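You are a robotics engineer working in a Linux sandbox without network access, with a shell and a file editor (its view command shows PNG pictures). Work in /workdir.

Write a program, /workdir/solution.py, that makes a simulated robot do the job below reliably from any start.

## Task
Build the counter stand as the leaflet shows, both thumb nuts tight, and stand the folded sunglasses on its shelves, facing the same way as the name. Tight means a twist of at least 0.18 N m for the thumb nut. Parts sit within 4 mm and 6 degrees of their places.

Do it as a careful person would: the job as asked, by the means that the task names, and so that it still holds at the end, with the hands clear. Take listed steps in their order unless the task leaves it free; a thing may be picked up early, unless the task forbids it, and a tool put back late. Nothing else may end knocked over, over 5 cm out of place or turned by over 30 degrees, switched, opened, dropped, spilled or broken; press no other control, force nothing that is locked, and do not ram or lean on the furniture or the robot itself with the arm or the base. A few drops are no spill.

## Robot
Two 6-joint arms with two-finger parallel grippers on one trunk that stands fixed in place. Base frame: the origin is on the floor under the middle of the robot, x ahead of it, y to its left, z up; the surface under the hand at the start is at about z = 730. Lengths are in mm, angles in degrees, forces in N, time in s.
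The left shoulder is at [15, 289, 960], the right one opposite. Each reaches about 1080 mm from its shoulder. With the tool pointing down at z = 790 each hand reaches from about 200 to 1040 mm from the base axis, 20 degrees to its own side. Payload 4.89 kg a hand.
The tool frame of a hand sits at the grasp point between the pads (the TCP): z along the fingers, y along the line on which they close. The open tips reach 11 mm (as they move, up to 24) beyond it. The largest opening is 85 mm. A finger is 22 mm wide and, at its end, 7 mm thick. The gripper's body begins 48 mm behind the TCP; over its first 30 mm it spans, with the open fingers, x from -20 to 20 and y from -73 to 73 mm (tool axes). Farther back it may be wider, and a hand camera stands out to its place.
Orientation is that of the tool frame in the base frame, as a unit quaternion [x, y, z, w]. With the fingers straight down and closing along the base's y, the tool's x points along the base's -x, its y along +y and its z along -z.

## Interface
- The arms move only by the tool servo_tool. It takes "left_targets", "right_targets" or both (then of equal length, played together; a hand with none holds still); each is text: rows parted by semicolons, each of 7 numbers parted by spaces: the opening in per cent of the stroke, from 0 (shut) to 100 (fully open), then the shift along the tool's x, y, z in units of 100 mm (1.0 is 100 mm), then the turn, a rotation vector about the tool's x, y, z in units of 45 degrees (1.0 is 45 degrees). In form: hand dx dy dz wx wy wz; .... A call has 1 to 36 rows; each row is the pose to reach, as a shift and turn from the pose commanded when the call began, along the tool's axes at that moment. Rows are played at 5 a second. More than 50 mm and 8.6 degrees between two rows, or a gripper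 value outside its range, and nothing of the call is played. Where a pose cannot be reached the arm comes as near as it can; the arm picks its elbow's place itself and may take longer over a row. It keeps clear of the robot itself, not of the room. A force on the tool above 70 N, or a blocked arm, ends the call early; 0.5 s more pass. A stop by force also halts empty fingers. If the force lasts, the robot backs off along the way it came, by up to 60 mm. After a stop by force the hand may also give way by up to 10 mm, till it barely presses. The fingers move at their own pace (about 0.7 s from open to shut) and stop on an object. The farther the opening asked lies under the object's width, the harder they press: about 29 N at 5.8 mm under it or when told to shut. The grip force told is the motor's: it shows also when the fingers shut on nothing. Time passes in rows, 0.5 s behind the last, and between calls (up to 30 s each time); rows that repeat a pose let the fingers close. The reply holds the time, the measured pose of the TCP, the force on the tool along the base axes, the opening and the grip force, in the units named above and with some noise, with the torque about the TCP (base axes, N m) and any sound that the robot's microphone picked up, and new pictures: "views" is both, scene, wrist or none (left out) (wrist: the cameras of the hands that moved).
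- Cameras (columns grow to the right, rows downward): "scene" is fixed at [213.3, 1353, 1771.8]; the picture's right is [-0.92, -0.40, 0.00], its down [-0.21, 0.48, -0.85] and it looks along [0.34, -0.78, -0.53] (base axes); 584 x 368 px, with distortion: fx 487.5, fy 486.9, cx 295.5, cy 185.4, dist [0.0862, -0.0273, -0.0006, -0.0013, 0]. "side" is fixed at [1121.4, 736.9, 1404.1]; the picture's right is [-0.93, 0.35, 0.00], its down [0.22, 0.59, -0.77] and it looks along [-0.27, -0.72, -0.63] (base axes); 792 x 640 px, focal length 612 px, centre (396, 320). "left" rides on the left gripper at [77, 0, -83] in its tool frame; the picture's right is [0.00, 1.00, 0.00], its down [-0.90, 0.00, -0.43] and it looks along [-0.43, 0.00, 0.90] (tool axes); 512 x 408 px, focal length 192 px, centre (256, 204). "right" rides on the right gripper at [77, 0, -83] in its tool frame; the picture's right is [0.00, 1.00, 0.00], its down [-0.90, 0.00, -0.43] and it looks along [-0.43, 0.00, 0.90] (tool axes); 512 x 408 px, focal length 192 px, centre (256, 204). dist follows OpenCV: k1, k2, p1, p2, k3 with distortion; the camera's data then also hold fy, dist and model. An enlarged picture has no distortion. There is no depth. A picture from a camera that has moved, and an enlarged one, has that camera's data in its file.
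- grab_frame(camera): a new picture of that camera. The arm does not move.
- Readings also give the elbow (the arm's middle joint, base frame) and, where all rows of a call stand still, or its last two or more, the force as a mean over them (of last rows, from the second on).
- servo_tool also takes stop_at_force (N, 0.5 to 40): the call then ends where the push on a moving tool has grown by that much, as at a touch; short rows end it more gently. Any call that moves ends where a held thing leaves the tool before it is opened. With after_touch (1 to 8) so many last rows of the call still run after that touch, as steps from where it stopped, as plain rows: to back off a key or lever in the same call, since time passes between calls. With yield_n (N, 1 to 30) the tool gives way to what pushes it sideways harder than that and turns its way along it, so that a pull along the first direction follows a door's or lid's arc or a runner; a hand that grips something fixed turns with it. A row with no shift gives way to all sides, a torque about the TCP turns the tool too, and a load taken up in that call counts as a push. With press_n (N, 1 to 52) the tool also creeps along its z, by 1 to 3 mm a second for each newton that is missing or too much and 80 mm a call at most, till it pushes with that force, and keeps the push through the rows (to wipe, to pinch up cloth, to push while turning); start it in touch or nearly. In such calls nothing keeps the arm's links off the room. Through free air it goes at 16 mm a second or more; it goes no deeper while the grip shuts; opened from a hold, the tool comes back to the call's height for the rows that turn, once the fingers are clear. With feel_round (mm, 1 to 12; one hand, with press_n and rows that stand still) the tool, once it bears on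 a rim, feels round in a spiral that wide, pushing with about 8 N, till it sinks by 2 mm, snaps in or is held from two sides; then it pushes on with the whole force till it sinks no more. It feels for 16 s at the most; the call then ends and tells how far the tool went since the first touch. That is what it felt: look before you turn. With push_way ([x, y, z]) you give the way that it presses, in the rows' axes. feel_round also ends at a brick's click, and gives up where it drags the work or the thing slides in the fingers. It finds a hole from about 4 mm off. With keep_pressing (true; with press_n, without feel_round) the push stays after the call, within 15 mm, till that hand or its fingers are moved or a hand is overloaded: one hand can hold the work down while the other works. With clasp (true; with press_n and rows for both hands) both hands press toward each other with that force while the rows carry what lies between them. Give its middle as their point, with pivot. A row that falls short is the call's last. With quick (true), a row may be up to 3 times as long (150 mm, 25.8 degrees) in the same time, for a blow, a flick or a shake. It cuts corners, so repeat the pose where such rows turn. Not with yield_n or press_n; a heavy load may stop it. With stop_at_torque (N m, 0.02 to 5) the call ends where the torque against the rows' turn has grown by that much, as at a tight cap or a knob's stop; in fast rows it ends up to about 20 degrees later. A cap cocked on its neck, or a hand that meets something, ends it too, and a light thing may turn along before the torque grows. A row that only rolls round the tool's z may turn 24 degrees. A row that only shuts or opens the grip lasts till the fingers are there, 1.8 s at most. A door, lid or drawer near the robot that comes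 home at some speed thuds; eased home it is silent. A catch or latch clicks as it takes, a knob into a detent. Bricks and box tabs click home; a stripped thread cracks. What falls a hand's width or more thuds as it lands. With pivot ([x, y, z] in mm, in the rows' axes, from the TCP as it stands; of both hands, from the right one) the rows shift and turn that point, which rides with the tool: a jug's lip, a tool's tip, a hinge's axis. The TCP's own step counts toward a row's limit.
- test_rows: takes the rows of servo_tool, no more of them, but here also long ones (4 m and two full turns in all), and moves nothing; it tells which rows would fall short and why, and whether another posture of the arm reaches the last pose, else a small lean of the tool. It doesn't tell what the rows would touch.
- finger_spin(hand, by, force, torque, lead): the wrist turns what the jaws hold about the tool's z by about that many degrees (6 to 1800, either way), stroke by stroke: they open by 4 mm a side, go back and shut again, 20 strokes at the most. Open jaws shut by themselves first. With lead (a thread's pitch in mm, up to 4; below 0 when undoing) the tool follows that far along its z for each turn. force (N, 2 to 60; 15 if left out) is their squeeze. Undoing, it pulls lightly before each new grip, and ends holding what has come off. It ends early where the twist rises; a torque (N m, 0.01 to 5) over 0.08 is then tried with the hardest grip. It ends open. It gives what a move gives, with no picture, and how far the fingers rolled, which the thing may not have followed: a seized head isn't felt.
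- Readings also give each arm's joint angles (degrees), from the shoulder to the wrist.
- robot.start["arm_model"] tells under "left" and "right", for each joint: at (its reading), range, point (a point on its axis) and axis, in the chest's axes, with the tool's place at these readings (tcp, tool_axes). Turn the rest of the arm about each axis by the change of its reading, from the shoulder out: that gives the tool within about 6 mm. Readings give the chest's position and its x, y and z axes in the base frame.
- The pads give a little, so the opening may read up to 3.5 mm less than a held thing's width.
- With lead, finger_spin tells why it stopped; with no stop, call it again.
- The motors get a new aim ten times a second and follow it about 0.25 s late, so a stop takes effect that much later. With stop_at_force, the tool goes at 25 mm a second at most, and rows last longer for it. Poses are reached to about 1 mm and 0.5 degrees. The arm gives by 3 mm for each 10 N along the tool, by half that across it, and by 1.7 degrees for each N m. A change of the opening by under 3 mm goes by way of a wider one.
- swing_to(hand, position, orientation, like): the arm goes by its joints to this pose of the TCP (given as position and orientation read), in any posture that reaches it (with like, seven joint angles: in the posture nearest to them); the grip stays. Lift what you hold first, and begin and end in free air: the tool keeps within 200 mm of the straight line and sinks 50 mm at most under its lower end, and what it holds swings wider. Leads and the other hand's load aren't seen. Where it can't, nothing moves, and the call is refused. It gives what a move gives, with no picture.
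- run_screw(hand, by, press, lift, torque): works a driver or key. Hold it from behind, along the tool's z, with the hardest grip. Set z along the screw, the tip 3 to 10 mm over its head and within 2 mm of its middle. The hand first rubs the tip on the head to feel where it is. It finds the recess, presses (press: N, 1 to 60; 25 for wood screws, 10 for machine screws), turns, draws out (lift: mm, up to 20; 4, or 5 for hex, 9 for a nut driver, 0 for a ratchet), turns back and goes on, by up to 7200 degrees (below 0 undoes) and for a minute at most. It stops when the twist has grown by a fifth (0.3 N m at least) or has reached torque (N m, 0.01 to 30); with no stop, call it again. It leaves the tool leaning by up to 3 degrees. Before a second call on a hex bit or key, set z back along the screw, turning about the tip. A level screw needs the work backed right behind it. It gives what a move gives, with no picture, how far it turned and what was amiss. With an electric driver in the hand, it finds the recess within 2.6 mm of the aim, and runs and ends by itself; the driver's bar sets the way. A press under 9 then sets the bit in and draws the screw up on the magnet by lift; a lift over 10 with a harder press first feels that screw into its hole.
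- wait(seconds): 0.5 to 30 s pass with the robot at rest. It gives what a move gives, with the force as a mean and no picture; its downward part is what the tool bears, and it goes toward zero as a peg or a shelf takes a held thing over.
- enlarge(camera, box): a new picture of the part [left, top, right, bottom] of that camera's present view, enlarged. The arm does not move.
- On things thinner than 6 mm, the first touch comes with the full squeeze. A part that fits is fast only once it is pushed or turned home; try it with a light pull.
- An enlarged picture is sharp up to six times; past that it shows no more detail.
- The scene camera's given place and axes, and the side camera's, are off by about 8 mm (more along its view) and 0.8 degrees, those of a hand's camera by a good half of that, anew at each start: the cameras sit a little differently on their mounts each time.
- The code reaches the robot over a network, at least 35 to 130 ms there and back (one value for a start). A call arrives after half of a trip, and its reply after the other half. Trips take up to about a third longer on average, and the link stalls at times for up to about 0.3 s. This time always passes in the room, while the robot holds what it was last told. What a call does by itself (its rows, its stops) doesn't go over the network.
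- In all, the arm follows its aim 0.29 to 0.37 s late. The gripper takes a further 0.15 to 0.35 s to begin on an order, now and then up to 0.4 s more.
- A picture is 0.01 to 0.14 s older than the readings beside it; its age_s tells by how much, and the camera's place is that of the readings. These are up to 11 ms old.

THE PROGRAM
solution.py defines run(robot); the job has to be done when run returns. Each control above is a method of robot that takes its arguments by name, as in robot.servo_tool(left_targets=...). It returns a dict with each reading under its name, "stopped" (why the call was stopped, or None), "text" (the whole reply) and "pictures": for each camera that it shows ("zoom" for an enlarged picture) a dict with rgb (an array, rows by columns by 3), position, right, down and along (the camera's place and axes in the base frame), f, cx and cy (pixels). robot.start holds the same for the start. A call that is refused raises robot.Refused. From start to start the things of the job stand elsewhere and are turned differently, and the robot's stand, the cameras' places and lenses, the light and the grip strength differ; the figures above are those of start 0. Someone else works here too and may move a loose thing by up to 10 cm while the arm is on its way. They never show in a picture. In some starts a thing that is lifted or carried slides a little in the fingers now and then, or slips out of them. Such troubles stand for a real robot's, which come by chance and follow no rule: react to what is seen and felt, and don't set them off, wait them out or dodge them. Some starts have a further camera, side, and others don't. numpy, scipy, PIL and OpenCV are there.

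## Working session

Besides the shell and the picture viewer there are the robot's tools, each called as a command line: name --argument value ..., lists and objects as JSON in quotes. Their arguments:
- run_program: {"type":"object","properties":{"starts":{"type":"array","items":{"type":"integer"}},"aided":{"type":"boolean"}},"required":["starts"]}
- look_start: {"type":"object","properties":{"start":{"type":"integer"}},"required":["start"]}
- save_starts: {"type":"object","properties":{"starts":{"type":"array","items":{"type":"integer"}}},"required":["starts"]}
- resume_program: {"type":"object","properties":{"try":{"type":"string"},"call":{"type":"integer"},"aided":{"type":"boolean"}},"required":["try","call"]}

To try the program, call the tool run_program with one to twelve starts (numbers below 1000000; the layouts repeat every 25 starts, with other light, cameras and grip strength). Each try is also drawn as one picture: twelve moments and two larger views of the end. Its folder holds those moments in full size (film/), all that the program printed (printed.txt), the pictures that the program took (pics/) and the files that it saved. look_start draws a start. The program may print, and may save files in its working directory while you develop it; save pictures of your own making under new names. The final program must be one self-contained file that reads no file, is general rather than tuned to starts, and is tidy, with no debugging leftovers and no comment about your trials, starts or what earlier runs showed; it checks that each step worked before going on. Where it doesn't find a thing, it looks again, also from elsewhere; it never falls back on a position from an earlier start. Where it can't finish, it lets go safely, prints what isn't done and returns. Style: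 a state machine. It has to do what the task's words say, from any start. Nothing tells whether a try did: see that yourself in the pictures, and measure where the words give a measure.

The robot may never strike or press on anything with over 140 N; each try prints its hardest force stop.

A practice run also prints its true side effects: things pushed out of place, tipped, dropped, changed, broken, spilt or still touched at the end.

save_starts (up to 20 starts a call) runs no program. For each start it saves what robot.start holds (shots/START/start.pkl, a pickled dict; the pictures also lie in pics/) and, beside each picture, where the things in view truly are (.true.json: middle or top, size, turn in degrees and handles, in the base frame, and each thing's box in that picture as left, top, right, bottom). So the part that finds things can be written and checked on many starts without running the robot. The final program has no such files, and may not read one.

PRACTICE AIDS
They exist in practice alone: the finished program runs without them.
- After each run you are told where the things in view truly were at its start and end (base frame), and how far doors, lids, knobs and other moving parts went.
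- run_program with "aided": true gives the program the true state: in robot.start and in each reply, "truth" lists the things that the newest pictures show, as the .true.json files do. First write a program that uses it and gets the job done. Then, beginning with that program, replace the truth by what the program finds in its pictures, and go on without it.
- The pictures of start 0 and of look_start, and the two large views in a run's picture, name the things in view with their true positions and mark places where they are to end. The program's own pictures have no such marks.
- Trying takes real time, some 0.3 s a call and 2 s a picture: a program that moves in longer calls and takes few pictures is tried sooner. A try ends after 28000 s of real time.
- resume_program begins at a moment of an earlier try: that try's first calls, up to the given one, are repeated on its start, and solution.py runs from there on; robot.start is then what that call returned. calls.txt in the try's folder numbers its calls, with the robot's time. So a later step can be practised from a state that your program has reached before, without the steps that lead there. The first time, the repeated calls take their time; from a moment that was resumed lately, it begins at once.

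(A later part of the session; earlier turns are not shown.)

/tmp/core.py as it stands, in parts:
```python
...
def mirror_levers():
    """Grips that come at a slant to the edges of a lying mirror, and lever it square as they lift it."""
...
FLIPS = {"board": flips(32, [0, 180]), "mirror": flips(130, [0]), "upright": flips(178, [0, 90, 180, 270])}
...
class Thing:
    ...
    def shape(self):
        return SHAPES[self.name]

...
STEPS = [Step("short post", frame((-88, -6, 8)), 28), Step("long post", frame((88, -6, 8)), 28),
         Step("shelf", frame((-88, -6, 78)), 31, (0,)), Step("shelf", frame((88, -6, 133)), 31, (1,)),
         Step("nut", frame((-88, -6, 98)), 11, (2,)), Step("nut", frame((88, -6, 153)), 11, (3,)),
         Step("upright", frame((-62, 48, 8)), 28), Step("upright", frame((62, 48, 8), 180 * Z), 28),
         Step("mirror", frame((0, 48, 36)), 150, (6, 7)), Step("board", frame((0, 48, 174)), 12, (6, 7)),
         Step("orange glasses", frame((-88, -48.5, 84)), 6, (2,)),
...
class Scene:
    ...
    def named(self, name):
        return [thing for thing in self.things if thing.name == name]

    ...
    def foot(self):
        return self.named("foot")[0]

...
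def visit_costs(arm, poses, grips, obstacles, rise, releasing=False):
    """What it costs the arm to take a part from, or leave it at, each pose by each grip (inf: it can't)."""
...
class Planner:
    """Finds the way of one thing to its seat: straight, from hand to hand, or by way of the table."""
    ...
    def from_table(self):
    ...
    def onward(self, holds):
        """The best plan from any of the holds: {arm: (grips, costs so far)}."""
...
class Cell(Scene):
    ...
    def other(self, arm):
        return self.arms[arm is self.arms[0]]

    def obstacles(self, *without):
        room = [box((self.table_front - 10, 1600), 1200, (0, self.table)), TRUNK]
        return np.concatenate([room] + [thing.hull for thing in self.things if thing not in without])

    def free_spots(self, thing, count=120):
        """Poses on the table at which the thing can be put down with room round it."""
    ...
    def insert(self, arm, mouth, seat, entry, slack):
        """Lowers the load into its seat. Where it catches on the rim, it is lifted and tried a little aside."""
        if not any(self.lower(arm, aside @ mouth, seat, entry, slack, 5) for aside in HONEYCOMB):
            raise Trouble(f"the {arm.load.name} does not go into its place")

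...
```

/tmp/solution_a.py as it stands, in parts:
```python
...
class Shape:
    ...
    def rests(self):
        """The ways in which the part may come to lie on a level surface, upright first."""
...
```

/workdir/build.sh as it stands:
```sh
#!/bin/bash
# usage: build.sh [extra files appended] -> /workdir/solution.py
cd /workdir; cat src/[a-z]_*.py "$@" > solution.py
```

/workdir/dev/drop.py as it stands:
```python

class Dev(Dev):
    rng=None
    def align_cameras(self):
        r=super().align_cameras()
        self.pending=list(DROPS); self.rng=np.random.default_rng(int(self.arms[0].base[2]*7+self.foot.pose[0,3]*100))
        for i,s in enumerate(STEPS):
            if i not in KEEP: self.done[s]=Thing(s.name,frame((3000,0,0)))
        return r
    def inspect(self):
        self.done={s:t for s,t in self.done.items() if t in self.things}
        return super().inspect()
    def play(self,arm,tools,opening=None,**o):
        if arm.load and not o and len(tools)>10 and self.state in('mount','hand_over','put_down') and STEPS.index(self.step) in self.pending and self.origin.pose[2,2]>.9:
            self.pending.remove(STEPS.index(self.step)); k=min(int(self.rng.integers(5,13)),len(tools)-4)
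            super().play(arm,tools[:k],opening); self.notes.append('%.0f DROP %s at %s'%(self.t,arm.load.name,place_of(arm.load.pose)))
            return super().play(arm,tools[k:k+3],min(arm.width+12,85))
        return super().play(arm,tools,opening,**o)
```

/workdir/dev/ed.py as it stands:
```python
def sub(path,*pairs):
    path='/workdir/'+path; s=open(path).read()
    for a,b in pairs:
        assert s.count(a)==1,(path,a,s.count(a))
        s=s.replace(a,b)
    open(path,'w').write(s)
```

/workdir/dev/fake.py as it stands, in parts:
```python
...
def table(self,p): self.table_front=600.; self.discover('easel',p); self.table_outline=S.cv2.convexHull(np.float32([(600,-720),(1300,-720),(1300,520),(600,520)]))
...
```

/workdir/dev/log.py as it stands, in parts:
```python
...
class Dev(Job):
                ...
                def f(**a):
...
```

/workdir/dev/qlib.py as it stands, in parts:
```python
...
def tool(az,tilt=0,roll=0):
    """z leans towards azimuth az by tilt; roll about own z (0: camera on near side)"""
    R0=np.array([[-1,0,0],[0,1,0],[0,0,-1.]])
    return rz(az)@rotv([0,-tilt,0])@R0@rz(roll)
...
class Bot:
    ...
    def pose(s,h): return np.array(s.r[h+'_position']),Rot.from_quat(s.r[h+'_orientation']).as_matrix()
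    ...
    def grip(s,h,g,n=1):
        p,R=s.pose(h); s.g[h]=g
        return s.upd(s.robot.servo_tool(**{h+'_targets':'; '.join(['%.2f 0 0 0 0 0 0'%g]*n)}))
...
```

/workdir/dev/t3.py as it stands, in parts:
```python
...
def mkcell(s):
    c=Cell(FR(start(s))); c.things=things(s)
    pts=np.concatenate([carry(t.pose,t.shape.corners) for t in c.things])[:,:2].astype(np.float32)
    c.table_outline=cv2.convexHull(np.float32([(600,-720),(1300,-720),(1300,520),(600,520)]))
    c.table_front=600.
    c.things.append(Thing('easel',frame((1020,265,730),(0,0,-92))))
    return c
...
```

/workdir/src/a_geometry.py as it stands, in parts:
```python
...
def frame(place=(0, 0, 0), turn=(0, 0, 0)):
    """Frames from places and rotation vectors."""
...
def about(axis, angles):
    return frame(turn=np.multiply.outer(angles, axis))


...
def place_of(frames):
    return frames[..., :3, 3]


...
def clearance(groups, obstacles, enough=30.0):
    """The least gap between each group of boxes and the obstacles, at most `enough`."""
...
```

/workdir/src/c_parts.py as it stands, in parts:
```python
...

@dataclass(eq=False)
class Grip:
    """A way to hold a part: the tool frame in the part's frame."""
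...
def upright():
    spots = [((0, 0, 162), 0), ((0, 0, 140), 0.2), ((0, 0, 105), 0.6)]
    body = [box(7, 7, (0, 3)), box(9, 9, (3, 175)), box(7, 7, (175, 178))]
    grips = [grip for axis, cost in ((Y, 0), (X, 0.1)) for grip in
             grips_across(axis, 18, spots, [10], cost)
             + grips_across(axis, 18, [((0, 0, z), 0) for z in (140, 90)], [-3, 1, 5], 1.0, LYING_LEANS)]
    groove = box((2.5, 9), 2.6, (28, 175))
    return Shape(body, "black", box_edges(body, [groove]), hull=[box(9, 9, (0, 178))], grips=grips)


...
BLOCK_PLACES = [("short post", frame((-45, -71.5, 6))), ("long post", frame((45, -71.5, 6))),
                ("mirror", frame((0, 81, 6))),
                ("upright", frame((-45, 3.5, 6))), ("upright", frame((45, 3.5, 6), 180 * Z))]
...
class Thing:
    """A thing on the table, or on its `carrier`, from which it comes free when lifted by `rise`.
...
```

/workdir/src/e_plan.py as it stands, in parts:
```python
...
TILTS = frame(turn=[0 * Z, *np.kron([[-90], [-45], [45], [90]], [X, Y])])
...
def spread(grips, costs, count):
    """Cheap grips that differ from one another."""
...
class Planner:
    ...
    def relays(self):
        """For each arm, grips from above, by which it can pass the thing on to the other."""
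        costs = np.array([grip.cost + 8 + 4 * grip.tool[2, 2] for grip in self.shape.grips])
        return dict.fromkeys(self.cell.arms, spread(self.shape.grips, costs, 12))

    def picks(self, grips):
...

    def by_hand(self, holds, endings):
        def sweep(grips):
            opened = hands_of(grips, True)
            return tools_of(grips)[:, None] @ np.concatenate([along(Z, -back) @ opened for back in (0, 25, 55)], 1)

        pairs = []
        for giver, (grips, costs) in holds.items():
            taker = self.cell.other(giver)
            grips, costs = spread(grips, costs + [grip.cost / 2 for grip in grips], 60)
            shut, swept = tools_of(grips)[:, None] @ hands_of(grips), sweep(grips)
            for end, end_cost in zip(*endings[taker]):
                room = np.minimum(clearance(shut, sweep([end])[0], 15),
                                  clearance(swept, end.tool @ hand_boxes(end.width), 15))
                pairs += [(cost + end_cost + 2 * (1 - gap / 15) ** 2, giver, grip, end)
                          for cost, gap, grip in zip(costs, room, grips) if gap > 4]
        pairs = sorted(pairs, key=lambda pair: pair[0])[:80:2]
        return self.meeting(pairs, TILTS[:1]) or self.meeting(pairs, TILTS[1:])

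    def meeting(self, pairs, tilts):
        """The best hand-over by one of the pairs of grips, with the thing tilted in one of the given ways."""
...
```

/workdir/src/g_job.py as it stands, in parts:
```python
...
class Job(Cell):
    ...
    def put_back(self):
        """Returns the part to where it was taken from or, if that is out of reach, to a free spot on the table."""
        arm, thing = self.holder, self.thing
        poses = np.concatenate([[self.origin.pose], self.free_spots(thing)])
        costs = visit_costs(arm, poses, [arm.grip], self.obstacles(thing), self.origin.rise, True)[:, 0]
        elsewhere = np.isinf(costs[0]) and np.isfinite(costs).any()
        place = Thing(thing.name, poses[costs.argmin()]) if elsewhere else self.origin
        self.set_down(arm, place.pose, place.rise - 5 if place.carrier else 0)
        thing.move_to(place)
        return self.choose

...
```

```bash
cd /workdir; sed -n 380,614p src/d_vision.py
```

```text
        self.table = TABLE_HEIGHT
        self.table_outline, self.table_front = None, 450.0
        self.things = []

    def named(self, name):
        return [thing for thing in self.things if thing.name == name]

    @property
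    def foot(self):
        return self.named("foot")[0]

    def solids(self, *without):
        solids = [thing.pose @ thing.shape.solids for thing in self.things if thing not in without]
        return np.concatenate([np.zeros((0, 4, 4)), *solids])

    def find_table(self, pictures):
        """Learns the table's colour in each camera, and its outline where the leaflet's easel leaves it in sight."""
        grid = np.stack(np.meshgrid(np.arange(400.0, 1500, 5), np.arange(-1100.0, 1100, 5), self.table), -1)[:, :, 0]
        middle = grid[(np.abs(grid - (850, -50, self.table)) < (200, 450, 1)).all(-1)]
        for arm in {picture.arm for picture in pictures}:
            own = [(picture, picture.project(middle)) for picture in pictures if picture.arm is arm]
            tones = np.concatenate([sample(picture.tone, pixels[None])[0, picture.within(pixels)]
                                    for picture, pixels in own])
            arm.table_tone = np.median(tones - tones[:, 1:2], 0) + np.median(tones[:, 1])
        self.discover("easel", pictures)
        top = np.zeros(grid.shape[:2], np.uint8)
        for picture in pictures:
            pixels, clear = picture.project(grid), picture.depths(grown(self.solids(), 15)) > 5000
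            top |= (sample(picture.tint("table") * clear, pixels) > 0.5) & picture.within(pixels)
        _, labels, sizes, _ = cv2.connectedComponentsWithStats(cv2.morphologyEx(top, cv2.MORPH_OPEN, np.ones((7, 7))))
        top = (labels > 0) & (sizes[labels, -1] > sizes[1:, -1].max() / 10)
        self.table_outline, self.table_front = cv2.convexHull(grid[top, :2].astype(np.float32)), grid[top, 0].min()

    def inland(self, point):
        """How far a point lies within the table's outline."""
        return cv2.pointPolygonTest(self.table_outline, (float(point[0]), float(point[1])), True)

    def table_mask(self, picture):
        """Where a picture shows the table top, or things in front of it."""
        corners = np.insert(self.table_outline[:, 0], 2, self.table, 1)
        local = carry(inv(picture.camera), np.concatenate(np.linspace(corners, np.roll(corners, 1, 0), 20)))
        mask = np.zeros(picture.size[::-1], np.uint8)
        if (local[:, 2] > 15).sum() > 2:
            cv2.fillConvexPoly(mask, cv2.convexHull(picture.pixels(local[local[:, 2] > 15]).astype(np.int32)), 1)
        return cv2.erode(mask, np.ones((9, 9))) > 0

    def views(self, shape, pictures, *without):
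        """The pictures made ready for a shape, allowing for all things but those named."""
        unlike = CONTRASTS.get(shape.colour, ()) + ("pit",)
        plain = [thing for thing in self.things if thing.shape.colour in unlike]
        rest = [thing for thing in self.things if thing not in plain]
        aloft = shape in (EASEL, PADS) or any(picture.arm.load in without for picture in pictures)
        views = []
        for picture in pictures:
            robot = picture.depths(picture.screens)
            clutter, backdrop = (picture.depths(self.solids(*without, *others)) for others in (plain, rest))
            bare = (clutter > 5000) & ((robot > 5000) | ("black" in unlike))
            if not aloft:
                bare &= self.table_mask(picture) | (backdrop < 5000)
            views.append(View(picture, shape, np.minimum.reduce([robot, clutter, backdrop]), bare))
        return views

    def find(self, shape, pictures, *without, fallen=False):
        """The best place for a shape: upright on the table or, if it has fallen, lying or leaning anywhere."""
        if not fallen:
            return self.scan(self.views(shape, pictures, *without), without, frame(), [self.table])
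        levels = [self.table] + [base.corners[:, 2].max() for base in self.named("foot") + self.named("block")]
        looks = {look: self.views(look, pictures, *without) for look in [shape] + [FLAT_MIRROR] * (shape is MIRROR)}
        lying, leaning = (max((self.scan(looks[look], without, rest, levels, tilt)
                               for look in looks for rest in look.rests), key=Fit.merit.fget) for tilt in (0, 20))
        return leaning if leaning.merit > lying.merit + 0.06 else lying

    def scan(self, views, without, rest, levels, tilt=0):
        """The best fit of the views' shape, lying as in `rest` on one of the levels, propped up by about `tilt`."""
        shape, rng = views[0].shape, np.random.default_rng(2)
        middle = carry(rest, shape.middle[None])[0]
        rest, areas = frame(-middle) @ rest, np.sqrt([view.likely.sum() for view in views])
        counts = 3000 * len(levels) * areas / (areas.sum() + 1e-9)
        shifts = np.concatenate([view.proposals(rest, levels + middle[2], tilt, int(count) + 1, rng)
                                 for view, count in zip(views, counts)])
        free = np.array([1, 1, tilt > 0, tilt > 0, tilt > 0, 1])
        scatter = (3 + shape.radius / 25) * np.repeat([1, 80 / shape.radius], 3)
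        anywhere, fits = Guess(shape, rest, frame(), np.full(6, 1e4)), [Fit(frame())]
        while len(shifts) and len(fits) < 3 and fits[-1].worth < 0.4:
            best = anywhere.search(views, shifts, scatter * free)
            guess = self.resting(shape, anywhere.poses(best), 5)
            fit = self.confirm(replace(guess, doubt=np.repeat(guess.doubt[[0, 5]], 3) * free), views, without)
            fits.append(fit if self.credible(shape, fit, without) else Fit(fit.pose))
            shifts = shifts[length(shifts[:, :3] - best[:3]) > 2 * shape.radius]
        return max(fits, key=Fit.merit.fget)

    def credible(self, shape, fit, without):
        """Whether a shape so placed is borne by something, sinks into nothing and would look as it does."""
        room = clearance(fit.pose @ shape.solids, self.solids(*without), 5)
        borne = room < 4 or carry(fit.pose, shape.corners)[:, 2].min() < self.table + 5
        if shape is FLAT_MIRROR:
            return borne and room > -11 and lies_flat(fit.pose)
        return borne and room > -4 and (shape is not MIRROR or fit.quality > 0.7)

    def resting(self, shape, pose, doubt):
        """The guess that a shape lies on the table near a pose."""
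        pivot = frame(carry(pose, shape.middle[None])[0])
        return Guess(shape, pose, pivot, np.array([doubt, doubt, 0, 0, 0, min(60 * doubt / shape.radius, 20)]))

    def confirm(self, guess, views, without):
        views = [copy.copy(view) for view in views if view.agreement(guess.pose[None], 1)[1, 0] > 0]
        if not views:
            return Fit(guess.pose)
        for view in views:
            view.focus(guess.pose)
        pictures, boxes = [view.picture for view in views], self.solids(*without)
        fit = max((guess.polish(pictures, boxes, shift) for shift in (guess.search(views), np.zeros(6))),
                  key=lambda fit: fit.quality)
        score, fit.sight = sum(view.agreement(fit.pose[None], 1)[:, 0] for view in views)
        fit.agreement = score / max(fit.sight, 0.05)
        return fit

    def measure(self, guess, pictures, *without):
        """The pose near a guess that the pictures show."""
        if guess.shape is MIRROR and lies_flat(guess.pose):
            guess = replace(guess, shape=FLAT_MIRROR)
        return self.confirm(guess, self.views(guess.shape, pictures, *without), without)

    def expected(self, thing, doubt):
        """The guess that a thing is still about where it was."""
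        if not thing.carrier:
            return self.resting(thing.shape, thing.pose, doubt)
        shifts = (0.3, 1, 1) if thing.shape is MIRROR else [doubt] * 3
        return Guess(thing.shape, thing.pose, thing.pose @ along(Z, 14), np.array([*shifts, 1.5, 1.5, 2]))

    def riders(self, thing):
        return [other for other in self.things if other.carrier is thing]

    def relocate(self, thing, pictures, fallen=False):
        """Updates the poses of a thing and of its riders. Tells how plainly the pictures show it, if at all."""
        riders = self.riders(thing)
        fit = self.measure(self.expected(thing, 3), pictures, thing)
        if fallen and thing.carrier:
            guess = Guess(thing.shape, thing.pose, thing.pose @ frame(thing.shape.middle), LODGED_DOUBT)
            lodged = self.measure(guess, pictures, thing)
            fit = lodged if lodged.worth > max(fit.worth + 0.06, 0.4) else fit
        if fallen or fit.worth < 0.4 and fit.sight > 0.3 and not thing.carrier:
            elsewhere = self.find(thing.shape, pictures, thing, *riders, fallen=fallen)
            if elsewhere.worth > max(fit.worth + (0.12 if thing.carrier or not fallen else 0), FOUND):
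                fit, thing.carrier, thing.rise, thing.unsure = elsewhere, None, Thing.rise, thing.name in MARKS
                if thing.shape is BLOCK:
                    fit.pose = min(fit.pose @ about(Z, [0, 180]), key=lambda pose: apart(pose, thing.pose)[1])
                if thing.shape is MIRROR:
                    fit.pose = min(fit.pose @ FLIPS["mirror"], key=lambda pose: pose[0, 2] - 2 * pose[2, 2])
                    thing.rise = 90
        if fit.plausible:
            for rider in riders:
                rider.pose = fit.pose @ inv(thing.pose) @ rider.pose
            thing.pose = fit.pose
        return fit.plausible * fit.worth

    def lacking(self, name):
        wanted = max(1, sum(step.name == name for step in STEPS))
        return wanted - len(self.named(name))

    def discover(self, name, pictures, fallen=False):
        """Adds the things of a name that are still lacking, as far as the pictures show them."""
        for _ in range(self.lacking(name)):
            fit = self.find(SHAPES[name], pictures, fallen=fallen)
            if fit.worth > FOUND:
                self.things.append(Thing(name, fit.pose, unsure=name in MARKS))
                if name == "block":
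                    self.unpack(self.things[-1], pictures)

    def spot_foot(self, picture):
        """The foot's pose, if a picture shows its four holes."""
        _, _, sizes, middles = cv2.connectedComponentsWithStats((picture.tint("pit") > 0.5).astype(np.uint8))
        eye, rays = place_of(picture.camera), picture.rays(middles)
        depths = (self.table + FOOT_HEIGHT - eye[2]) / rays[:, 2]
        areas = sizes[:, 4] * (depths / picture.focal) ** 2 / -rays[:, 2]
        compact = sizes[:, 4] > 0.3 * sizes[:, 2:4].max(1) ** 2
        holes = (eye + rays * depths[:, None])[(areas > 120) & (areas < 600) & compact]
        for left, right in itertools.permutations(holes - FOOT_HEIGHT * Z, 2):
            x = unit(right - left)
            pose = frame_of_axes((left + right) / 2, x, np.cross(Z, x), Z) @ along(Y, -FOOT_HOLES[0, 1])
            if length(carry(pose, np.insert(FOOT_HOLES, 2, FOOT_HEIGHT, 1))[:, None] - holes).min(1).max() < 8:
                return pose
        return None

    def unpack(self, block, pictures):
        """Adds the parts that stand in the block, which also tell which way round it is."""
        options = []
        for pose in block.pose @ about(Z, [0, 180]):
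            parts = [Thing(name, pose @ place, block, 26) for name, place in BLOCK_PLACES]
            fits = [self.measure(self.expected(part, 1.5), pictures) for part in parts]
            options.append((sum(fit.worth for fit in fits), pose, parts, fits))
        _, block.pose, parts, fits = max(options, key=lambda option: option[0])
        self.things += [part for part, fit in zip(parts, fits) if fit.agreement > 0]

    def find_pads(self, picture):
        """Finds a hand's own pads in its picture, as landmarks for the fit of its camera's error."""
        picture.screens = picture.screens[:0]
        guess = Guess(PADS, picture.tool, picture.tool, np.repeat([6, 0.6], 3))
        fit = self.measure(guess, [picture])
        if fit.quality > 0.7:
            match = guess.matches(picture, fit.pose, 1, picture.screens)
            picture.arm.landmarks = [replace(match, weights=8 * match.weights, on_hand=True)]

    def calibrate(self, pictures):
        """Fits the errors of the arms, and the foot's pose, to pictures of the foot."""
        spotted = {picture: pose for picture in pictures if (pose := self.spot_foot(picture)) is not None}
        if not spotted:
            return False
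        poses = np.array(list(spotted.values()))
        pose = poses[length(place_of(poses)[:, None] - place_of(poses)).sum(1).argmin()]
        others = self.named("foot")
        boxes, arms = self.solids(*others), list(dict.fromkeys(picture.arm for picture in pictures))
        guess = Guess(FOOT, pose, pose, np.array([10, 10, 3, 0.05, 0.05, 3]))
        singles = {picture: self.measure(self.resting(FOOT, own, 3), [picture], *others)
                   for picture, own in spotted.items()}
        matches = [guess.matches(picture, fit.pose, 3, boxes) for picture, fit in singles.items()]
        shift = guess.adjust(list(filter(None, matches)), np.zeros(6), 12, arms)[0]
        fit = guess.polish(pictures, boxes, shift, (6, 4, 3, 2, 1.5, 1, 1), arms)
        self.things = [thing for thing in self.things if thing not in others] + [Thing("foot", fit.pose)]
        return fit.quality > 0.5

    def markings(self, thing, pose, pictures):
        """How far the pictures show the marks of a thing where this pose has them (below zero: they are missing)."""
        signs = []
        for picture, mark in itertools.product(pictures, MARKS[thing.name]):
            points, eye = carry(pose, np.array([mark.points, mark.points + mark.aside])), place_of(picture.camera)
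            if unit(points.mean((0, 1, 2)) - eye) @ pose[:3, :3] @ mark.inward > 0.35:
                pixels, screens = picture.project(points), np.concatenate([picture.screens, self.solids(thing)])
                seen = (picture.within(pixels) & ~hidden(eye, points, screens)).all((0, 1))
                if seen.mean() > 0.4:
                    on, beside = sample(picture.tone, pixels)[..., 1].mean(1)
                    signs.append(np.median(np.abs(on - beside)[seen]) / mark.contrast)
        return np.clip(np.array(signs) - 1, -1, 1).sum()
```

```bash
cd /workdir; nproc; free -g; ./build.sh dev/log.py; timeout 550 python3 dev/fake.py '[0]' mirror; cat dev/t25.py; cat dev/t6.py | head -40
```

```text
2
               total        used        free      shared  buff/cache   available
Mem:               3           0           1           0           2           3
Swap:              0           0           0
import 1.0
0 done 12 t 802 calls 343 pics 100 cpu 18 ['578 mount: the mirror slipped out of the hand', '578 recover mirror', '581 search mirror'] {11: 612} ['   !! margin -12.0 in recover', '   !! margin -12.0 in search']
from t24 import mirror_cases
from t6 import *
t0=time.time(); print(len(mirror_levers()),time.time()-t0, TILTS.shape)
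for run,c,m in mirror_cases():
    m.rise=90; t0=time.time()
    P=Planner(c,m,STEPS[8]); p=P.from_table()
    print(run,carry(m.pose,MIRROR.middle[None])[0],'slope %.0f'%np.degrees(np.arccos(abs(m.pose[2,1]))),p and (p.action,p.arm.name,round(p.cost,1),p.grip.spot,round(p.grip.slant)),'%.0fs'%(time.time()-t0),flush=True)
"""planner on a logged state"""
from t3 import *
def cell_of(run,i=-1):
    C,_=pickle.load(open(f'/workdir/runs/{run}/cases.pkl','rb')); k=C[i]
    c=Cell(FR(start(int(run.split('start')[1])%25))); c.table_outline=k['outline']; c.table_front=c.table_outline[:,0,0].min(); c.things=[Thing(n,p) for n,p,w in k['things']]
    b=c.named('block')[0]
    for t in c.things:
        if t.name in('upright','mirror','short post','long post') and length(place_of(inv(b.pose)@t.pose)[:2])<110: t.carrier,t.rise=b,26
    return c
def desc(g): return 'spot %s lean %.0f'%(g.spot,np.degrees(np.arctan2(-g.tool[0,2] if abs(g.tool[1,1])>.5 else -g.tool[1,2],-g.tool[2,2])))
def diag(c,th,st):
    P=Planner(c,th,st); pk=P.picks(th.shape.grips)
    for a in c.arms:
        g,k=pk.get(a,([],[])); e,ek=P.endings[a]
        print(' ',a.name,'picks',len(g),[(desc(x),round(y,1)) for x,y in list(zip(g,k))[:4]]); print('      ends',len(e),[(desc(x),round(y,1)) for x,y in list(zip(e,ek))[:4]])
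    p=P.from_table(); print('  plan',p and (p.action,p.cost))
if __name__=='__main__':
    c=cell_of('015_start24'); diag(c,c.named('mirror')[0],STEPS[8])
    c=cell_of('015_start17'); diag(c,c.named('nut')[0],STEPS[4])
    for s,k in((14,2),(14,3),(18,8)):
        c=mkcell(s); left=list(c.things)
        for st in STEPS[:k]:
            th=[t for t in left if t.name==st.name][0]; left.remove(th); th.pose=c.foot.pose@st.seat
        for th in left:
            if th.name==STEPS[k].name: print(s,k,th.name,th.pose[:3,3],turn_of(th.pose)[2],'foot',c.foot.pose[:3,3],turn_of(c.foot.pose)[2]); diag(c,th,STEPS[k])
```

```bash
cd /workdir/dev; cat t24.py; cat t3.py | head -40; sed -n 1,60p ../src/d_vision.py
```

```text
from t6 import *
import glob
np.set_printoptions(precision=1,suppress=True,linewidth=200)
def mirror_cases():
    for f in sorted(glob.glob('/workdir/runs/0[12][0-9]_start*/cases.pkl')):
        run=f.split('/')[-2]
        if int(run[:3])<18 or 'mirror slipped' not in open(f.replace('cases.pkl','printed.txt')).read(): continue
        C,raw=pickle.load(open(f,'rb')); best=None; first=None
        for i,k in enumerate(C):
            if k['kind']=='find' and k['shape']=='mirror':
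                T=[t for n in k['pics'] for t in raw[n]['truth'] if t['name']=='mirror panel']
                if not T: continue
                first=first or T[-1]['centre']
                if length(np.subtract(first,T[-1]['centre']))>3: break
                e=length(carry(k['fit']['pose'],MIRROR.middle[None])[0]-T[-1]['centre'])
                if not best or e<best[0]: best=(e,i,k['fit']['pose'])
        if best and best[0]<8:
            c=cell_of(run,best[1]); m=c.named('mirror')[0]; m.pose=min(best[2]@FLIPS['mirror'],key=lambda p:p[0,2]-2*p[2,2]); m.carrier=None; m.rise=15
            for t in c.things:
                if t.name in('upright','short post','long post'): t.carrier=None
            yield run,c,m
def levers(inset,bite,slack,tilts):
    spots=[((x,0,z),0) for x in(-58.5+inset,58.5-inset) for z in(12,38,65,92,118)]+[((x,0,z),0) for x in(-46,-23,0,23,46) for z in(inset,130-inset)]
    G=[]
    for g in grips_across(Y,4,spots,[bite],leans=range(-180,180,15)):
        if unit(MIRROR.middle-g.spot)@g.tool[:3,2]>0.3:
            for t in tilts:
                for s in(-1,1): G.append(replace(g,slack=slack,skew=frame(g.spot,g.tool[:3,0]*t*s)@frame(np.negative(g.spot))))
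    return MIRROR.admitted(G)
if __name__=='__main__':
  sets={t:levers(8,6,22,[t]) for t in(15,25,32,40,48)}; print({t:len(g) for t,g in sets.items()})
  for run,c,m in mirror_cases():
    P=Planner(c,m,STEPS[8]); out=[]
    for t,G in sets.items():
        G=[g.taken() for g in G if (m.pose@g.taken().tool)[2,2]<-0.1]
        out.append('%d:%s'%(t,[int(np.isfinite(visit_costs(a,m.pose[None],G,P.obstacles,80)).sum()) for a in c.arms]))
    p=P.from_table()
    print(run,carry(m.pose,MIRROR.middle[None])[0],'slope %.0f'%np.degrees(np.arccos(abs(m.pose[2,1]))),*out,'old plan',p and p.action,flush=True)
from off import *
class FR:
    def __init__(s,st): s.start=st
def mkcell(s):
    c=Cell(FR(start(s))); c.things=things(s)
    pts=np.concatenate([carry(t.pose,t.shape.corners) for t in c.things])[:,:2].astype(np.float32)
    c.table_outline=cv2.convexHull(np.float32([(600,-720),(1300,-720),(1300,520),(600,520)]))
    c.table_front=600.
    c.things.append(Thing('easel',frame((1020,265,730),(0,0,-92))))
    return c
if __name__=='__main__':
  for s in eval(sys.argv[1]):
    c=mkcell(s); left=list(c.things); out=[]; t0=time.time()
    for st in STEPS:
        ps=[(Planner(c,th,st).from_table(),th) for th in left if th.name==st.name]
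        p,th=min(ps,key=lambda x:x[0].cost if x[0] else 999)
        left.remove(th)
        out.append('%s%s%s%.1f'%(p.arm.name[0].upper(),{'seat':'','put down':'-put','hand over':'-hand%d'%p.pose[0,3],'slide':'-slide'}[p.action],'*'*(not np.allclose(p.grip.skew,np.eye(4))),p.cost) if p else '[%s NONE]'%st.name)
        th.pose=c.foot.pose@st.seat
    print(s,' '.join(out),'%.1fs'%(time.time()-t0),flush=True)
# ---------------------------------------------------------------------------- vision

FRAME_SIZE = np.array([512, 408])
FOCAL = 191.8
EDGE_WAYS = 8
FOUND = 0.2
MOUNT_DOUBT = np.array([4, 4, 8, 0.5, 0.5, 0.5])
LODGED_DOUBT = np.array([15, 15, 3, 6, 6, 6])
CONTRASTS = {"brass": ("black", "slate"), "orange": ("black", "slate"), "maple": ("black", "slate"),
             "black": ("maple",), "white": ("black", "maple"), "glass": ("slate",)}


def ramp(values, zero, one):
    return np.clip((values - zero) / (one - zero), 0, 1)


def all_of(*shares):
    return np.minimum.reduce(shares)


def shifted(shifts):
    """Frames from rows of three shifts and three turns."""
    return frame(shifts[..., :3], shifts[..., 3:])


def sample(image, pixels):
    """The image's values between its pixels."""
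    rows = pixels.reshape(-1, pixels.shape[-2], 2).astype(np.float32)
    values = cv2.remap(image, rows, None, cv2.INTER_LINEAR, borderMode=cv2.BORDER_REPLICATE)
    return values.reshape(pixels.shape[:-1] + image.shape[2:])


def tangents_of(edges):
    return unit(np.cross(edges[:, 1], edges[:, 2]))


def showing(edges, eyes):
    """How plainly edges show from the eyes (in their own frame): 1 on the outline, less on a crease."""
    first, second = (eyes @ edges[:, side].T > (edges[:, 0] * edges[:, side]).sum(-1) for side in (1, 2))
    return (first ^ second) + np.float32(0.5) * (first & second & ((edges[:, 1] * edges[:, 2]).sum(-1) < 0.7))


class Picture:
    """A picture from a hand camera, with the boxes of the robot that may hide things in it."""

    def __init__(self, data, arm, screens):
        self.rgb, self.arm, self.tool, self.screens = data["rgb"], arm, arm.tool, screens
        self.focal, self.centre = data["f"], np.array([data["cx"], data["cy"]]) - 0.5
        self.size = np.array(self.rgb.shape[1::-1])

    @property
    def smooth(self):
        return cv2.GaussianBlur(self.rgb.astype(np.float32), (0, 0), 0.8) + 6

    @property
    def tone(self):
        return np.log(self.smooth)

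    @property
    def camera(self):
```

```bash
cd /workdir/dev; cat > t30.py <<'E'
"""mirror held by any grip: is there a way on?"""
from t3 import *
rng=np.random.default_rng(1)
for s in eval(sys.argv[1]):
    c=mkcell(s); left=list(c.things)
    for st in STEPS[:8]:
        th=[t for t in left if t.name==st.name][0]; left.remove(th); th.pose=c.foot.pose@st.seat
    m=c.named('mirror')[0]; m.carrier=None; m.pose=frame((700,0,1000))
    L=[replace(g,skew=frame()) for g in mirror_levers()]
    for i in rng.choice(len(L),6):
        g=L[i]; arm=c.arms[rng.integers(2)]; out=[]; t0=time.time()
        out.append('%s spot %s dir %s'%(arm.name,np.array(g.spot)[[0,2]],g.tool[[0,2],2].round(1)))
        for hop in range(4):
            p=Planner(c,m,STEPS[8]).onward({arm:([g],np.zeros(1))})
            out.append(p and '%s %.1f'%(p.action,p.cost))
            if not p or p.action!='hand over': break
            arm,g=c.other(arm),p.next_grip
        print(s,*out,'%.0fs'%(time.time()-t0),flush=True)
E
timeout 560 python3 t30.py '[2,6,12,16]'
```

```text
import 0.7
2 right spot [ 50. 117.] dir [-1. -0.] hand over 2.8 seat 0.1 1s
2 right spot [-46.   8.] dir [0.7 0.7] hand over 2.2 seat 0.2 1s
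2 left spot [  0. 122.] dir [ 0.3 -1. ] seat 0.1 0s
2 left spot [ 46. 122.] dir [ 0. -1.] None 1s
2 right spot [-50.  13.] dir [1.  0.3] hand over 3.3 seat 0.2 1s
2 left spot [-50.  91.] dir [0.9 0.5] hand over 3.7 seat 0.2 1s
6 left spot [50. 13.] dir [-1.   0.3] hand over 4.1 seat 1.0 0s
6 left spot [ 23. 122.] dir [ 0.5 -0.9] None 0s
6 right spot [50. 13.] dir [-1.  -0.3] hand over 6.1 None 1s
6 right spot [50. 91.] dir [-1.   0.3] hand over 6.8 None 1s
6 right spot [-23.   8.] dir [0.5 0.9] hand over 6.4 None 1s
6 right spot [-46.   8.] dir [-0.3  1. ] hand over 6.9 None 1s
12 left spot [23.  8.] dir [-0.3  1. ] hand over 9.2 seat 7.1 1s
12 left spot [50. 39.] dir [-1.   0.3] hand over 15.6 hand over 8.4 seat 6.0 1s
12 right spot [ 50. 117.] dir [-0.7 -0.7] hand over 7.9 seat 6.0 1s
12 left spot [23.  8.] dir [0. 1.] hand over 9.3 seat 7.1 1s
12 left spot [-50.  65.] dir [ 1. -0.] hand over 10.0 seat 7.1 1s
12 left spot [50. 13.] dir [-0.3  1. ] hand over 9.1 seat 7.1 1s
16 left spot [46.  8.] dir [-0.9  0.5] hand over 2.2 seat 0.3 1s
16 left spot [-50. 117.] dir [ 0.9 -0.5] hand over 2.2 seat 0.3 0s
16 left spot [-46.   8.] dir [0.5 0.9] hand over 2.4 seat 0.3 1s
16 left spot [50. 13.] dir [-1.  -0.3] hand over 2.3 seat 0.3 0s
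16 left spot [-50.  13.] dir [0.5 0.9] hand over 2.4 seat 0.3 1s
16 right spot [  0. 122.] dir [ 0.5 -0.9] seat 0.3 0s
```

```bash
cd /workdir; cp -r src /tmp/src_run028; cat dev/ed.py; python3 - <<'E'
import sys; sys.path.insert(0,'dev')
from ed import sub
sub('src/e_plan.py',
('''        """For each arm, grips from above, by which it can pass the thing on to the other."""
        costs = np.array([grip.cost + 8 + 4 * grip.tool[2, 2] for grip in self.shape.grips])
        return dict.fromkeys(self.cell.arms, spread(self.shape.grips, costs, 12))
''','''        """For each arm, grips by which it can pass the thing on: a tall one by hand, others by way of the table."""
        arms, grips = self.cell.arms, self.shape.grips
        if self.shape.tall:
            pairs = self.pairs(dict.fromkeys(arms, (grips, np.full(len(grips), 4.0))), self.endings)
            costs = {grip: cost for cost, _, grip, _ in reversed(pairs)}
        else:
            costs = {grip: grip.cost + 8 + 4 * grip.tool[2, 2] for grip in grips}
        return dict.fromkeys(arms, spread(list(costs), np.array(list(costs.values())), 12))
'''),
('''    def by_hand(self, holds, endings):
        def sweep(grips):
''','''    def by_hand(self, holds, endings):
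        pairs = self.pairs(holds, endings)[:80:2]
        return self.meeting(pairs, TILTS[:1]) or self.meeting(pairs, TILTS[1:])

    def pairs(self, holds, endings):
        """The holds of one hand and endings of the other that leave each other room, the cheapest first."""
        def sweep(grips):
'''),
('''        pairs = sorted(pairs, key=lambda pair: pair[0])[:80:2]
        return self.meeting(pairs, TILTS[:1]) or self.meeting(pairs, TILTS[1:])
''','''        return sorted(pairs, key=lambda pair: pair[0])
'''))
E
./build.sh dev/log.py; cd dev; cat > t30.py <<'E'
"""tall part held by any grip: is there a way on?"""
from t3 import *
rng=np.random.default_rng(1); K=int(sys.argv[2]); bad=0; n=0
for s in eval(sys.argv[1]):
    c=mkcell(s); left=list(c.things)
    for st in STEPS[:K]:
        th=[t for t in left if t.name==st.name][0]; left.remove(th); th.pose=c.foot.pose@st.seat
    m=[t for t in left if t.name==STEPS[K].name][0]; m.carrier=None; m.pose=frame((700,0,1000))
    L=[replace(g,skew=frame()) for g in mirror_levers()] if K==8 else [replace(g,tool=f@g.tool) for g in m.shape.grips if g.cost>=1 for f in FLIPS.get(m.name,[np.eye(4)])]
    for i in rng.choice(len(L),int(sys.argv[3])):
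        g=L[i]; arm=c.arms[rng.integers(2)]; out=[]; t0=time.time()
        out.append('%s at %s dir %s'%(arm.name,g.tool[:3,3].round(),g.tool[:3,2].round(1)))
        for hop in range(5):
            p=Planner(c,m,STEPS[K]).onward({arm:([g],np.zeros(1))})
            out.append(p and '%s %.1f'%(p.action,p.cost))
            if not p or p.action!='hand over': break
            arm,g=c.other(arm),p.next_grip
        n+=1; ok=p and p.action=='seat'; bad+=not ok
        if not ok or hop>1: print(s,*out,'%.0fs'%(time.time()-t0),flush=True)
print('bad',bad,'of',n)
E
(timeout 560 python3 t30.py 'range(0,25,2)' 8 8 > /tmp/a.txt 2>&1 &) ; timeout 560 python3 t30.py 'range(0,25,2)' 7 6; sleep 20; cat /tmp/a.txt
```

```text
def sub(path,*pairs):
    path='/workdir/'+path; s=open(path).read()
    for a,b in pairs:
        assert s.count(a)==1,(path,a,s.count(a))
        s=s.replace(a,b)
    open(path,'w').write(s)
import 0.7
0 left at [-23.   0. 140.] dir [ 1. -0. -0.] hand over 8.4 hand over 2.6 seat 0.1 2s
2 right at [ 23.  -0. 140.] dir [-1.  0. -0.] hand over 10.1 hand over 2.5 seat 0.0 2s
2 right at [  0.  24. 154.] dir [-0.  -0.9 -0.5] hand over 7.9 hand over 2.5 seat 0.0 2s
4 left at [-0. 16. 54.] dir [ 0.  -0.7 -0.7] hand over 8.5 hand over 4.2 seat 1.7 1s
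6 left at [-0. 14. 52.] dir [ 0.  -0.7 -0.7] hand over 8.4 None 2s
6 right at [  0.  24. 104.] dir [ 0.  -0.9 -0.5] None 1s
8 left at [-14.   0. 104.] dir [ 0.7 -0.  -0.7] None 1s
8 right at [ -0. -20. 152.] dir [ 0.   0.9 -0.5] hand over 7.7 hand over 2.7 seat 0.1 1s
10 right at [ -0. -26. 147.] dir [ 0.   1.  -0.3] hand over 8.6 hand over 3.3 seat 0.1 1s
10 right at [ 17.  -0. 100.] dir [-0.9  0.  -0.5] None 1s
12 left at [  0. -19.  57.] dir [-0.   0.7 -0.7] hand over 8.7 hand over 3.3 seat 0.3 1s
14 right at [ 20.  -0. 152.] dir [-0.9  0.  -0.5] hand over 7.3 hand over 2.2 seat 0.0 2s
16 right at [  0.  19. 140.] dir [ 0. -1. -0.] hand over 7.6 hand over 2.8 seat 0.1 2s
18 left at [  0.  19. 145.] dir [-0.  -1.  -0.3] hand over 8.5 hand over 4.2 seat 0.8 1s
20 right at [ 24.  -0. 154.] dir [-0.9  0.  -0.5] hand over 7.6 hand over 2.6 seat 0.1 1s
22 right at [-19.   0. 135.] dir [ 1.  -0.   0.3] hand over 8.5 hand over 2.4 seat 0.1 2s
24 right at [ -0. -16. 156.] dir [ 0.   0.7 -0.7] hand over 7.8 hand over 2.6 seat 0.1 1s
bad 4 of 78
import 0.8
0 left at [ 46.   0. 140.] dir [ 0.  0. -1.] hand over 6.1 hand over 3.4 seat 1.2 3s
0 left at [ 14.   0. 138.] dir [ 0.5  0.  -0.9] hand over 6.7 hand over 4.0 seat 1.2 3s
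0 left at [ 46.   0. 140.] dir [ 0.  0. -1.] hand over 6.1 hand over 3.4 seat 1.2 3s
2 left at [ 23.   0. 140.] dir [ 0.  0. -1.] hand over 6.1 hand over 2.2 seat 0.1 3s
6 right at [-9.  0. -8.] dir [0.5 0.  0.9] hand over 7.4 hand over 3.2 seat 1.0 2s
6 right at [-64.   0.  13.] dir [ 1.   0.  -0.3] hand over 8.1 hand over 3.5 seat 1.0 1s
8 left at [ 45.   0. 135.] dir [ 0.3  0.  -1. ] hand over 7.9 hand over 10.2 seat 7.4 3s
8 left at [-37.   0. 138.] dir [-0.5  0.  -0.9] hand over 7.6 hand over 9.4 seat 7.4 4s
8 right at [  9.   0. 138.] dir [-0.5  0.  -0.9] hand over 14.4 hand over 8.4 seat 6.1 1s
8 left at [-41.   0. 140.] dir [-0.3  0.  -1. ] hand over 7.4 hand over 9.7 seat 7.4 3s
8 left at [  5.   0. 140.] dir [-0.3  0.  -1. ] hand over 7.9 hand over 10.2 seat 7.4 3s
10 right at [  5.   0. 140.] dir [-0.3  0.  -1. ] hand over 6.5 hand over 3.6 seat 1.3 3s
10 right at [ 32.   0. 138.] dir [-0.5  0.  -0.9] hand over 6.5 hand over 3.6 seat 1.3 3s
12 left at [-23.   0. 140.] dir [ 0.  0. -1.] hand over 13.9 hand over 8.4 seat 6.0 1s
12 left at [  0.   0. 140.] dir [ 0.  0. -1.] hand over 14.6 hand over 8.4 seat 6.0 1s
```

```bash
cd /workdir; cat /tmp/a.txt | tail -8; python3 - <<'E'
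import sys; sys.path.insert(0,'dev')
from ed import sub
sub('src/c_parts.py',
('for z in (140, 90)]','for z in (140, 89, 38)]'),
('''@dataclass(eq=False)
class Step:''','''def stowed(block, pose):
    """The parts as they stand in the block, if it has this pose."""
    return [Thing(name, pose @ place, block, 26) for name, place in BLOCK_PLACES]


@dataclass(eq=False)
class Step:'''))
sub('src/d_vision.py',
('''            parts = [Thing(name, pose @ place, block, 26) for name, place in BLOCK_PLACES]
''','''            parts = stowed(block, pose)
'''))
sub('src/g_job.py',
('''        """Returns the part to where it was taken from or, if that is out of reach, to a free spot on the table."""
        arm, thing = self.holder, self.thing
        poses = np.concatenate([[self.origin.pose], self.free_spots(thing)])
        costs = visit_costs(arm, poses, [arm.grip], self.obstacles(thing), self.origin.rise, True)[:, 0]
        elsewhere = np.isinf(costs[0]) and np.isfinite(costs).any()
        place = Thing(thing.name, poses[costs.argmin()]) if elsewhere else self.origin
''','''        """Returns the part to where it was taken from or, if that is out of reach, to the block or a free spot."""
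        arm, thing = self.holder, self.thing

        def cost(place):
            return visit_costs(arm, place.pose[None], [arm.grip], self.obstacles(thing), place.rise, True)[0, 0]

        homes = [self.origin] + [part for block in self.named("block") for part in stowed(block, block.pose)]
        homes = [home for home in homes if home.name == thing.name and cost(home) < np.inf]
        spots = [self.origin] + [Thing(thing.name, pose) for pose in self.free_spots(thing)]
        place = homes[0] if homes else min(spots, key=cost)
'''))
E
./build.sh dev/log.py; cd dev; (timeout 560 python3 t30.py 'range(0,25,4)' 1 6 > /tmp/a.txt 2>&1;  timeout 560 python3 t30.py 'range(0,25,4)' 0 6 >> /tmp/a.txt 2>&1 ) & timeout 560 python3 t30.py 'range(0,25,2)' 7 6 | grep -v seat; wait; cat /tmp/a.txt
```

```text
8 left at [  5.   0. 140.] dir [-0.3  0.  -1. ] hand over 7.9 hand over 10.2 seat 7.4 3s
10 right at [  5.   0. 140.] dir [-0.3  0.  -1. ] hand over 6.5 hand over 3.6 seat 1.3 3s
10 right at [ 32.   0. 138.] dir [-0.5  0.  -0.9] hand over 6.5 hand over 3.6 seat 1.3 3s
12 left at [-23.   0. 140.] dir [ 0.  0. -1.] hand over 13.9 hand over 8.4 seat 6.0 1s
12 left at [  0.   0. 140.] dir [ 0.  0. -1.] hand over 14.6 hand over 8.4 seat 6.0 1s
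16 right at [ 18.   0. 140.] dir [ 0.3  0.  -1. ] hand over 6.7 hand over 2.7 seat 0.3 3s
16 left at [-18.   0. 140.] dir [-0.3  0.  -1. ] hand over 6.9 hand over 7.6 seat 4.8 3s
18 right at [64.  0.  8.] dir [-1.  0. -0.] hand over 7.9 hand over 3.3 seat 1.1 2s
import 1.0
bad 0 of 78
import 1.1
0 left at [  0. -23. 111.] dir [ 0.  1. -0.] hand over 8.7 hand over 2.9 seat 0.0 3s
4 right at [ 0. 22. 26.] dir [ 0.  -1.  -0.3] hand over 7.8 hand over 2.8 seat 0.0 2s
4 right at [ 23.   0. 111.] dir [-1.  0. -0.] hand over 7.0 hand over 2.6 seat 0.0 3s
4 right at [ 18.   0. 135.] dir [-1.  0. -0.] hand over 7.0 hand over 2.8 seat 0.0 2s
8 left at [  0.  22. 105.] dir [ 0.  -1.   0.3] hand over 8.9 hand over 2.9 seat 0.2 3s
12 left at [  0. -14.  97.] dir [0.  0.7 0.7] hand over 8.0 hand over 2.8 seat 0.0 4s
12 left at [-16.   0. 126.] dir [0.9 0.  0.5] hand over 7.3 hand over 2.8 seat 0.0 5s
20 right at [-22.   0. 105.] dir [1.  0.  0.3] hand over 7.3 hand over 3.0 seat 0.2 4s
bad 0 of 42
18 right at [63.  0. 78.] dir [-0.7  0.   0.7] hand over 8.5 hand over 3.3 seat 1.1 4s
18 right at [-64.   0. 127.] dir [ 1.   0.  -0.3] hand over 7.7 hand over 3.3 seat 1.1 3s
18 right at [-59.   0. 135.] dir [ 0.7  0.  -0.7] hand over 7.6 hand over 3.6 seat 1.1 3s
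18 right at [-63.   0.   0.] dir [0.7 0.  0.7] hand over 7.2 hand over 3.4 seat 1.1 3s
20 right at [-28.   0. 140.] dir [ 0.3  0.  -1. ] hand over 13.9 hand over 8.3 seat 6.0 1s
20 right at [  5.   0. 140.] dir [-0.3  0.  -1. ] hand over 14.7 hand over 8.3 seat 6.0 1s
22 left at [-18.   0. 140.] dir [-0.3  0.  -1. ] hand over 6.3 hand over 2.5 seat 0.2 4s
24 right at [-46.   0. 140.] dir [ 0.  0. -1.] hand over 6.8 hand over 3.9 seat 1.2 4s
24 right at [  5.   0. 140.] dir [-0.3  0.  -1. ] hand over 6.8 hand over 3.9 seat 1.2 4s
bad 0 of 104
import 0.6
0 right at [-18.   0.  85.] dir [ 1.   0.  -0.3] hand over 7.3 hand over 3.5 seat 0.1 3s
0 left at [19.  0. 33.] dir [-0.7  0.   0.7] None 2s
0 left at [  0. -23.  56.] dir [ 0.  1. -0.] None 2s
4 left at [ 0. 20. 40.] dir [ 0.  -0.9  0.5] None 2s
4 left at [-14.   0.  38.] dir [0.7 0.  0.7] None 2s
4 right at [23.  0. 56.] dir [-1.  0. -0.] None 2s
4 right at [18.  0. 80.] dir [-1.  0. -0.] hand over 7.4 hand over 3.4 seat 0.0 2s
8 left at [-19.   0.  52.] dir [ 1.  0. -0.] None 2s
8 right at [ 0. 14. 34.] dir [ 0.  -0.7 -0.7] None 2s
8 left at [22.  0. 58.] dir [-1.   0.  -0.3] None 2s
8 left at [ 0. 22. 50.] dir [ 0.  -1.   0.3] None 2s
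8 left at [  0. -16.  36.] dir [0.  0.7 0.7] None 2s
12 left at [-16.   0.  36.] dir [ 0.7  0.  -0.7] None 2s
12 left at [  0. -14.  42.] dir [0.  0.7 0.7] None 2s
12 left at [-16.   0.  71.] dir [0.9 0.  0.5] hand over 9.2 hand over 3.4 seat 0.0 2s
12 left at [ 0. 22. 58.] dir [ 0.  -1.  -0.3] None 2s
12 right at [24.  0. 38.] dir [-0.9  0.   0.5] None 2s
16 right at [24.  0. 38.] dir [-0.9  0.   0.5] None 2s
16 right at [  0. -26.  63.] dir [ 0.   1.  -0.3] None 2s
16 left at [-24.   0.  38.] dir [0.9 0.  0.5] None 2s
16 left at [  0. -23.  52.] dir [ 0.  1. -0.] None 2s
20 left at [  0. -23.  52.] dir [ 0.  1. -0.] None 2s
20 right at [ 0. 22. 62.] dir [ 0.  -1.  -0.3] None 2s
20 right at [-22.   0.  50.] dir [1.  0.  0.3] None 2s
24 left at [  0. -16.  36.] dir [ 0.   0.7 -0.7] None 2s
24 left at [-27.   0.  52.] dir [ 1.  0. -0.] None 2s
bad 23 of 42
```

```bash
cd /workdir/dev; cat > t31.py <<'E'
"""lying tall part anywhere: is there a whole chain?"""
from t3 import *
K=int(sys.argv[2]); rng=np.random.default_rng(K); res=[]
for s in eval(sys.argv[1]):
    c=mkcell(s); left=list(c.things)
    for st in STEPS[:K]:
        th=[t for t in left if t.name==st.name][0]; left.remove(th); th.pose=c.foot.pose@st.seat
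    m=[t for t in left if t.name==STEPS[K].name][0]; m.carrier=None; m.rise=15; a,b=place_of(m.pose),place_of(c.foot.pose)
    for i in range(int(sys.argv[3])):
        while True:
            p=a+(b-a)*rng.uniform()+rng.normal(0,50,3); m.pose=frame((p[0],p[1],730))@about(Z,rng.uniform(0,360))@m.shape.rests[1]
            if clearance(m.hull,c.obstacles(m)[2:])>3 and p[0]>640: break
        t0=time.time(); p=Planner(c,m,STEPS[K]).from_table(); out=[p and '%s %s %.1f'%(p.arm.name,p.action,p.cost)]
        for hop in range(4):
            if not p or p.action!='hand over': break
            p=Planner(c,m,STEPS[K]).onward({c.other(p.arm):([p.next_grip],np.zeros(1))}); out.append(p and '%s %.1f'%(p.action,p.cost))
        ok=bool(p and p.action=='seat'); res.append(ok)
        if not ok: print(s,place_of(m.pose).round(),'room %.0f'%clearance(m.hull,c.obstacles(m)[2:]),*out,'%.0fs'%(time.time()-t0),flush=True)
print(STEPS[K].name,'ok',sum(res),'of',len(res))
E
(timeout 560 python3 t31.py 'range(0,25,2)' 0 3 > /tmp/b.txt 2>&1;  timeout 260 python3 t31.py 'range(0,25,3)' 1 2 >> /tmp/b.txt 2>&1 ) & timeout 560 python3 t31.py 'range(0,25,2)' 7 3; wait; cat /tmp/b.txt
```

```text
import 0.6
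14 [948.   4. 739.] room 29 None 4s
14 [941.  46. 739.] room 7 None 4s
18 [1001. -127.  739.] room 30 None 2s
18 [970. -26. 739.] room 25 None 2s
22 [919.  98. 739.] room 4 None 4s
upright ok 34 of 39
import 0.7
0 [865. 109. 739.] room 4 None 5s
2 [722. 102. 739.] room 21 None 5s
8 [680. 206. 739.] room 11 None 5s
10 [717. -33. 739.] room 5 None 5s
12 [701. 159. 739.] room 4 None 5s
16 [803. 236. 739.] room 11 None 5s
24 [816. 169. 739.] room 9 None 5s
short post ok 32 of 39
import 0.5
long post ok 18 of 18
```

```bash
cd /workdir; awk 'length>120' src/*.py; ./build.sh dev/log.py; timeout 280 python3 dev/fake.py '[3,12]' upright; ./build.sh dev/log.py dev/drop.py; echo >> solution.py; echo 'KEEP=[6,7,8]; DROPS=[8]' >> solution.py
```

```text
import 0.6
3 done 12 t 842 calls 359 pics 106 cpu 19 ['540 mount: the upright slipped out of the hand', '540 recover upright', '542 search upright'] {} []
12 done 12 t 792 calls 336 pics 100 cpu 17 ['504 mount: the upright slipped out of the hand', '504 recover upright', '506 search upright'] {4: 624} []
```

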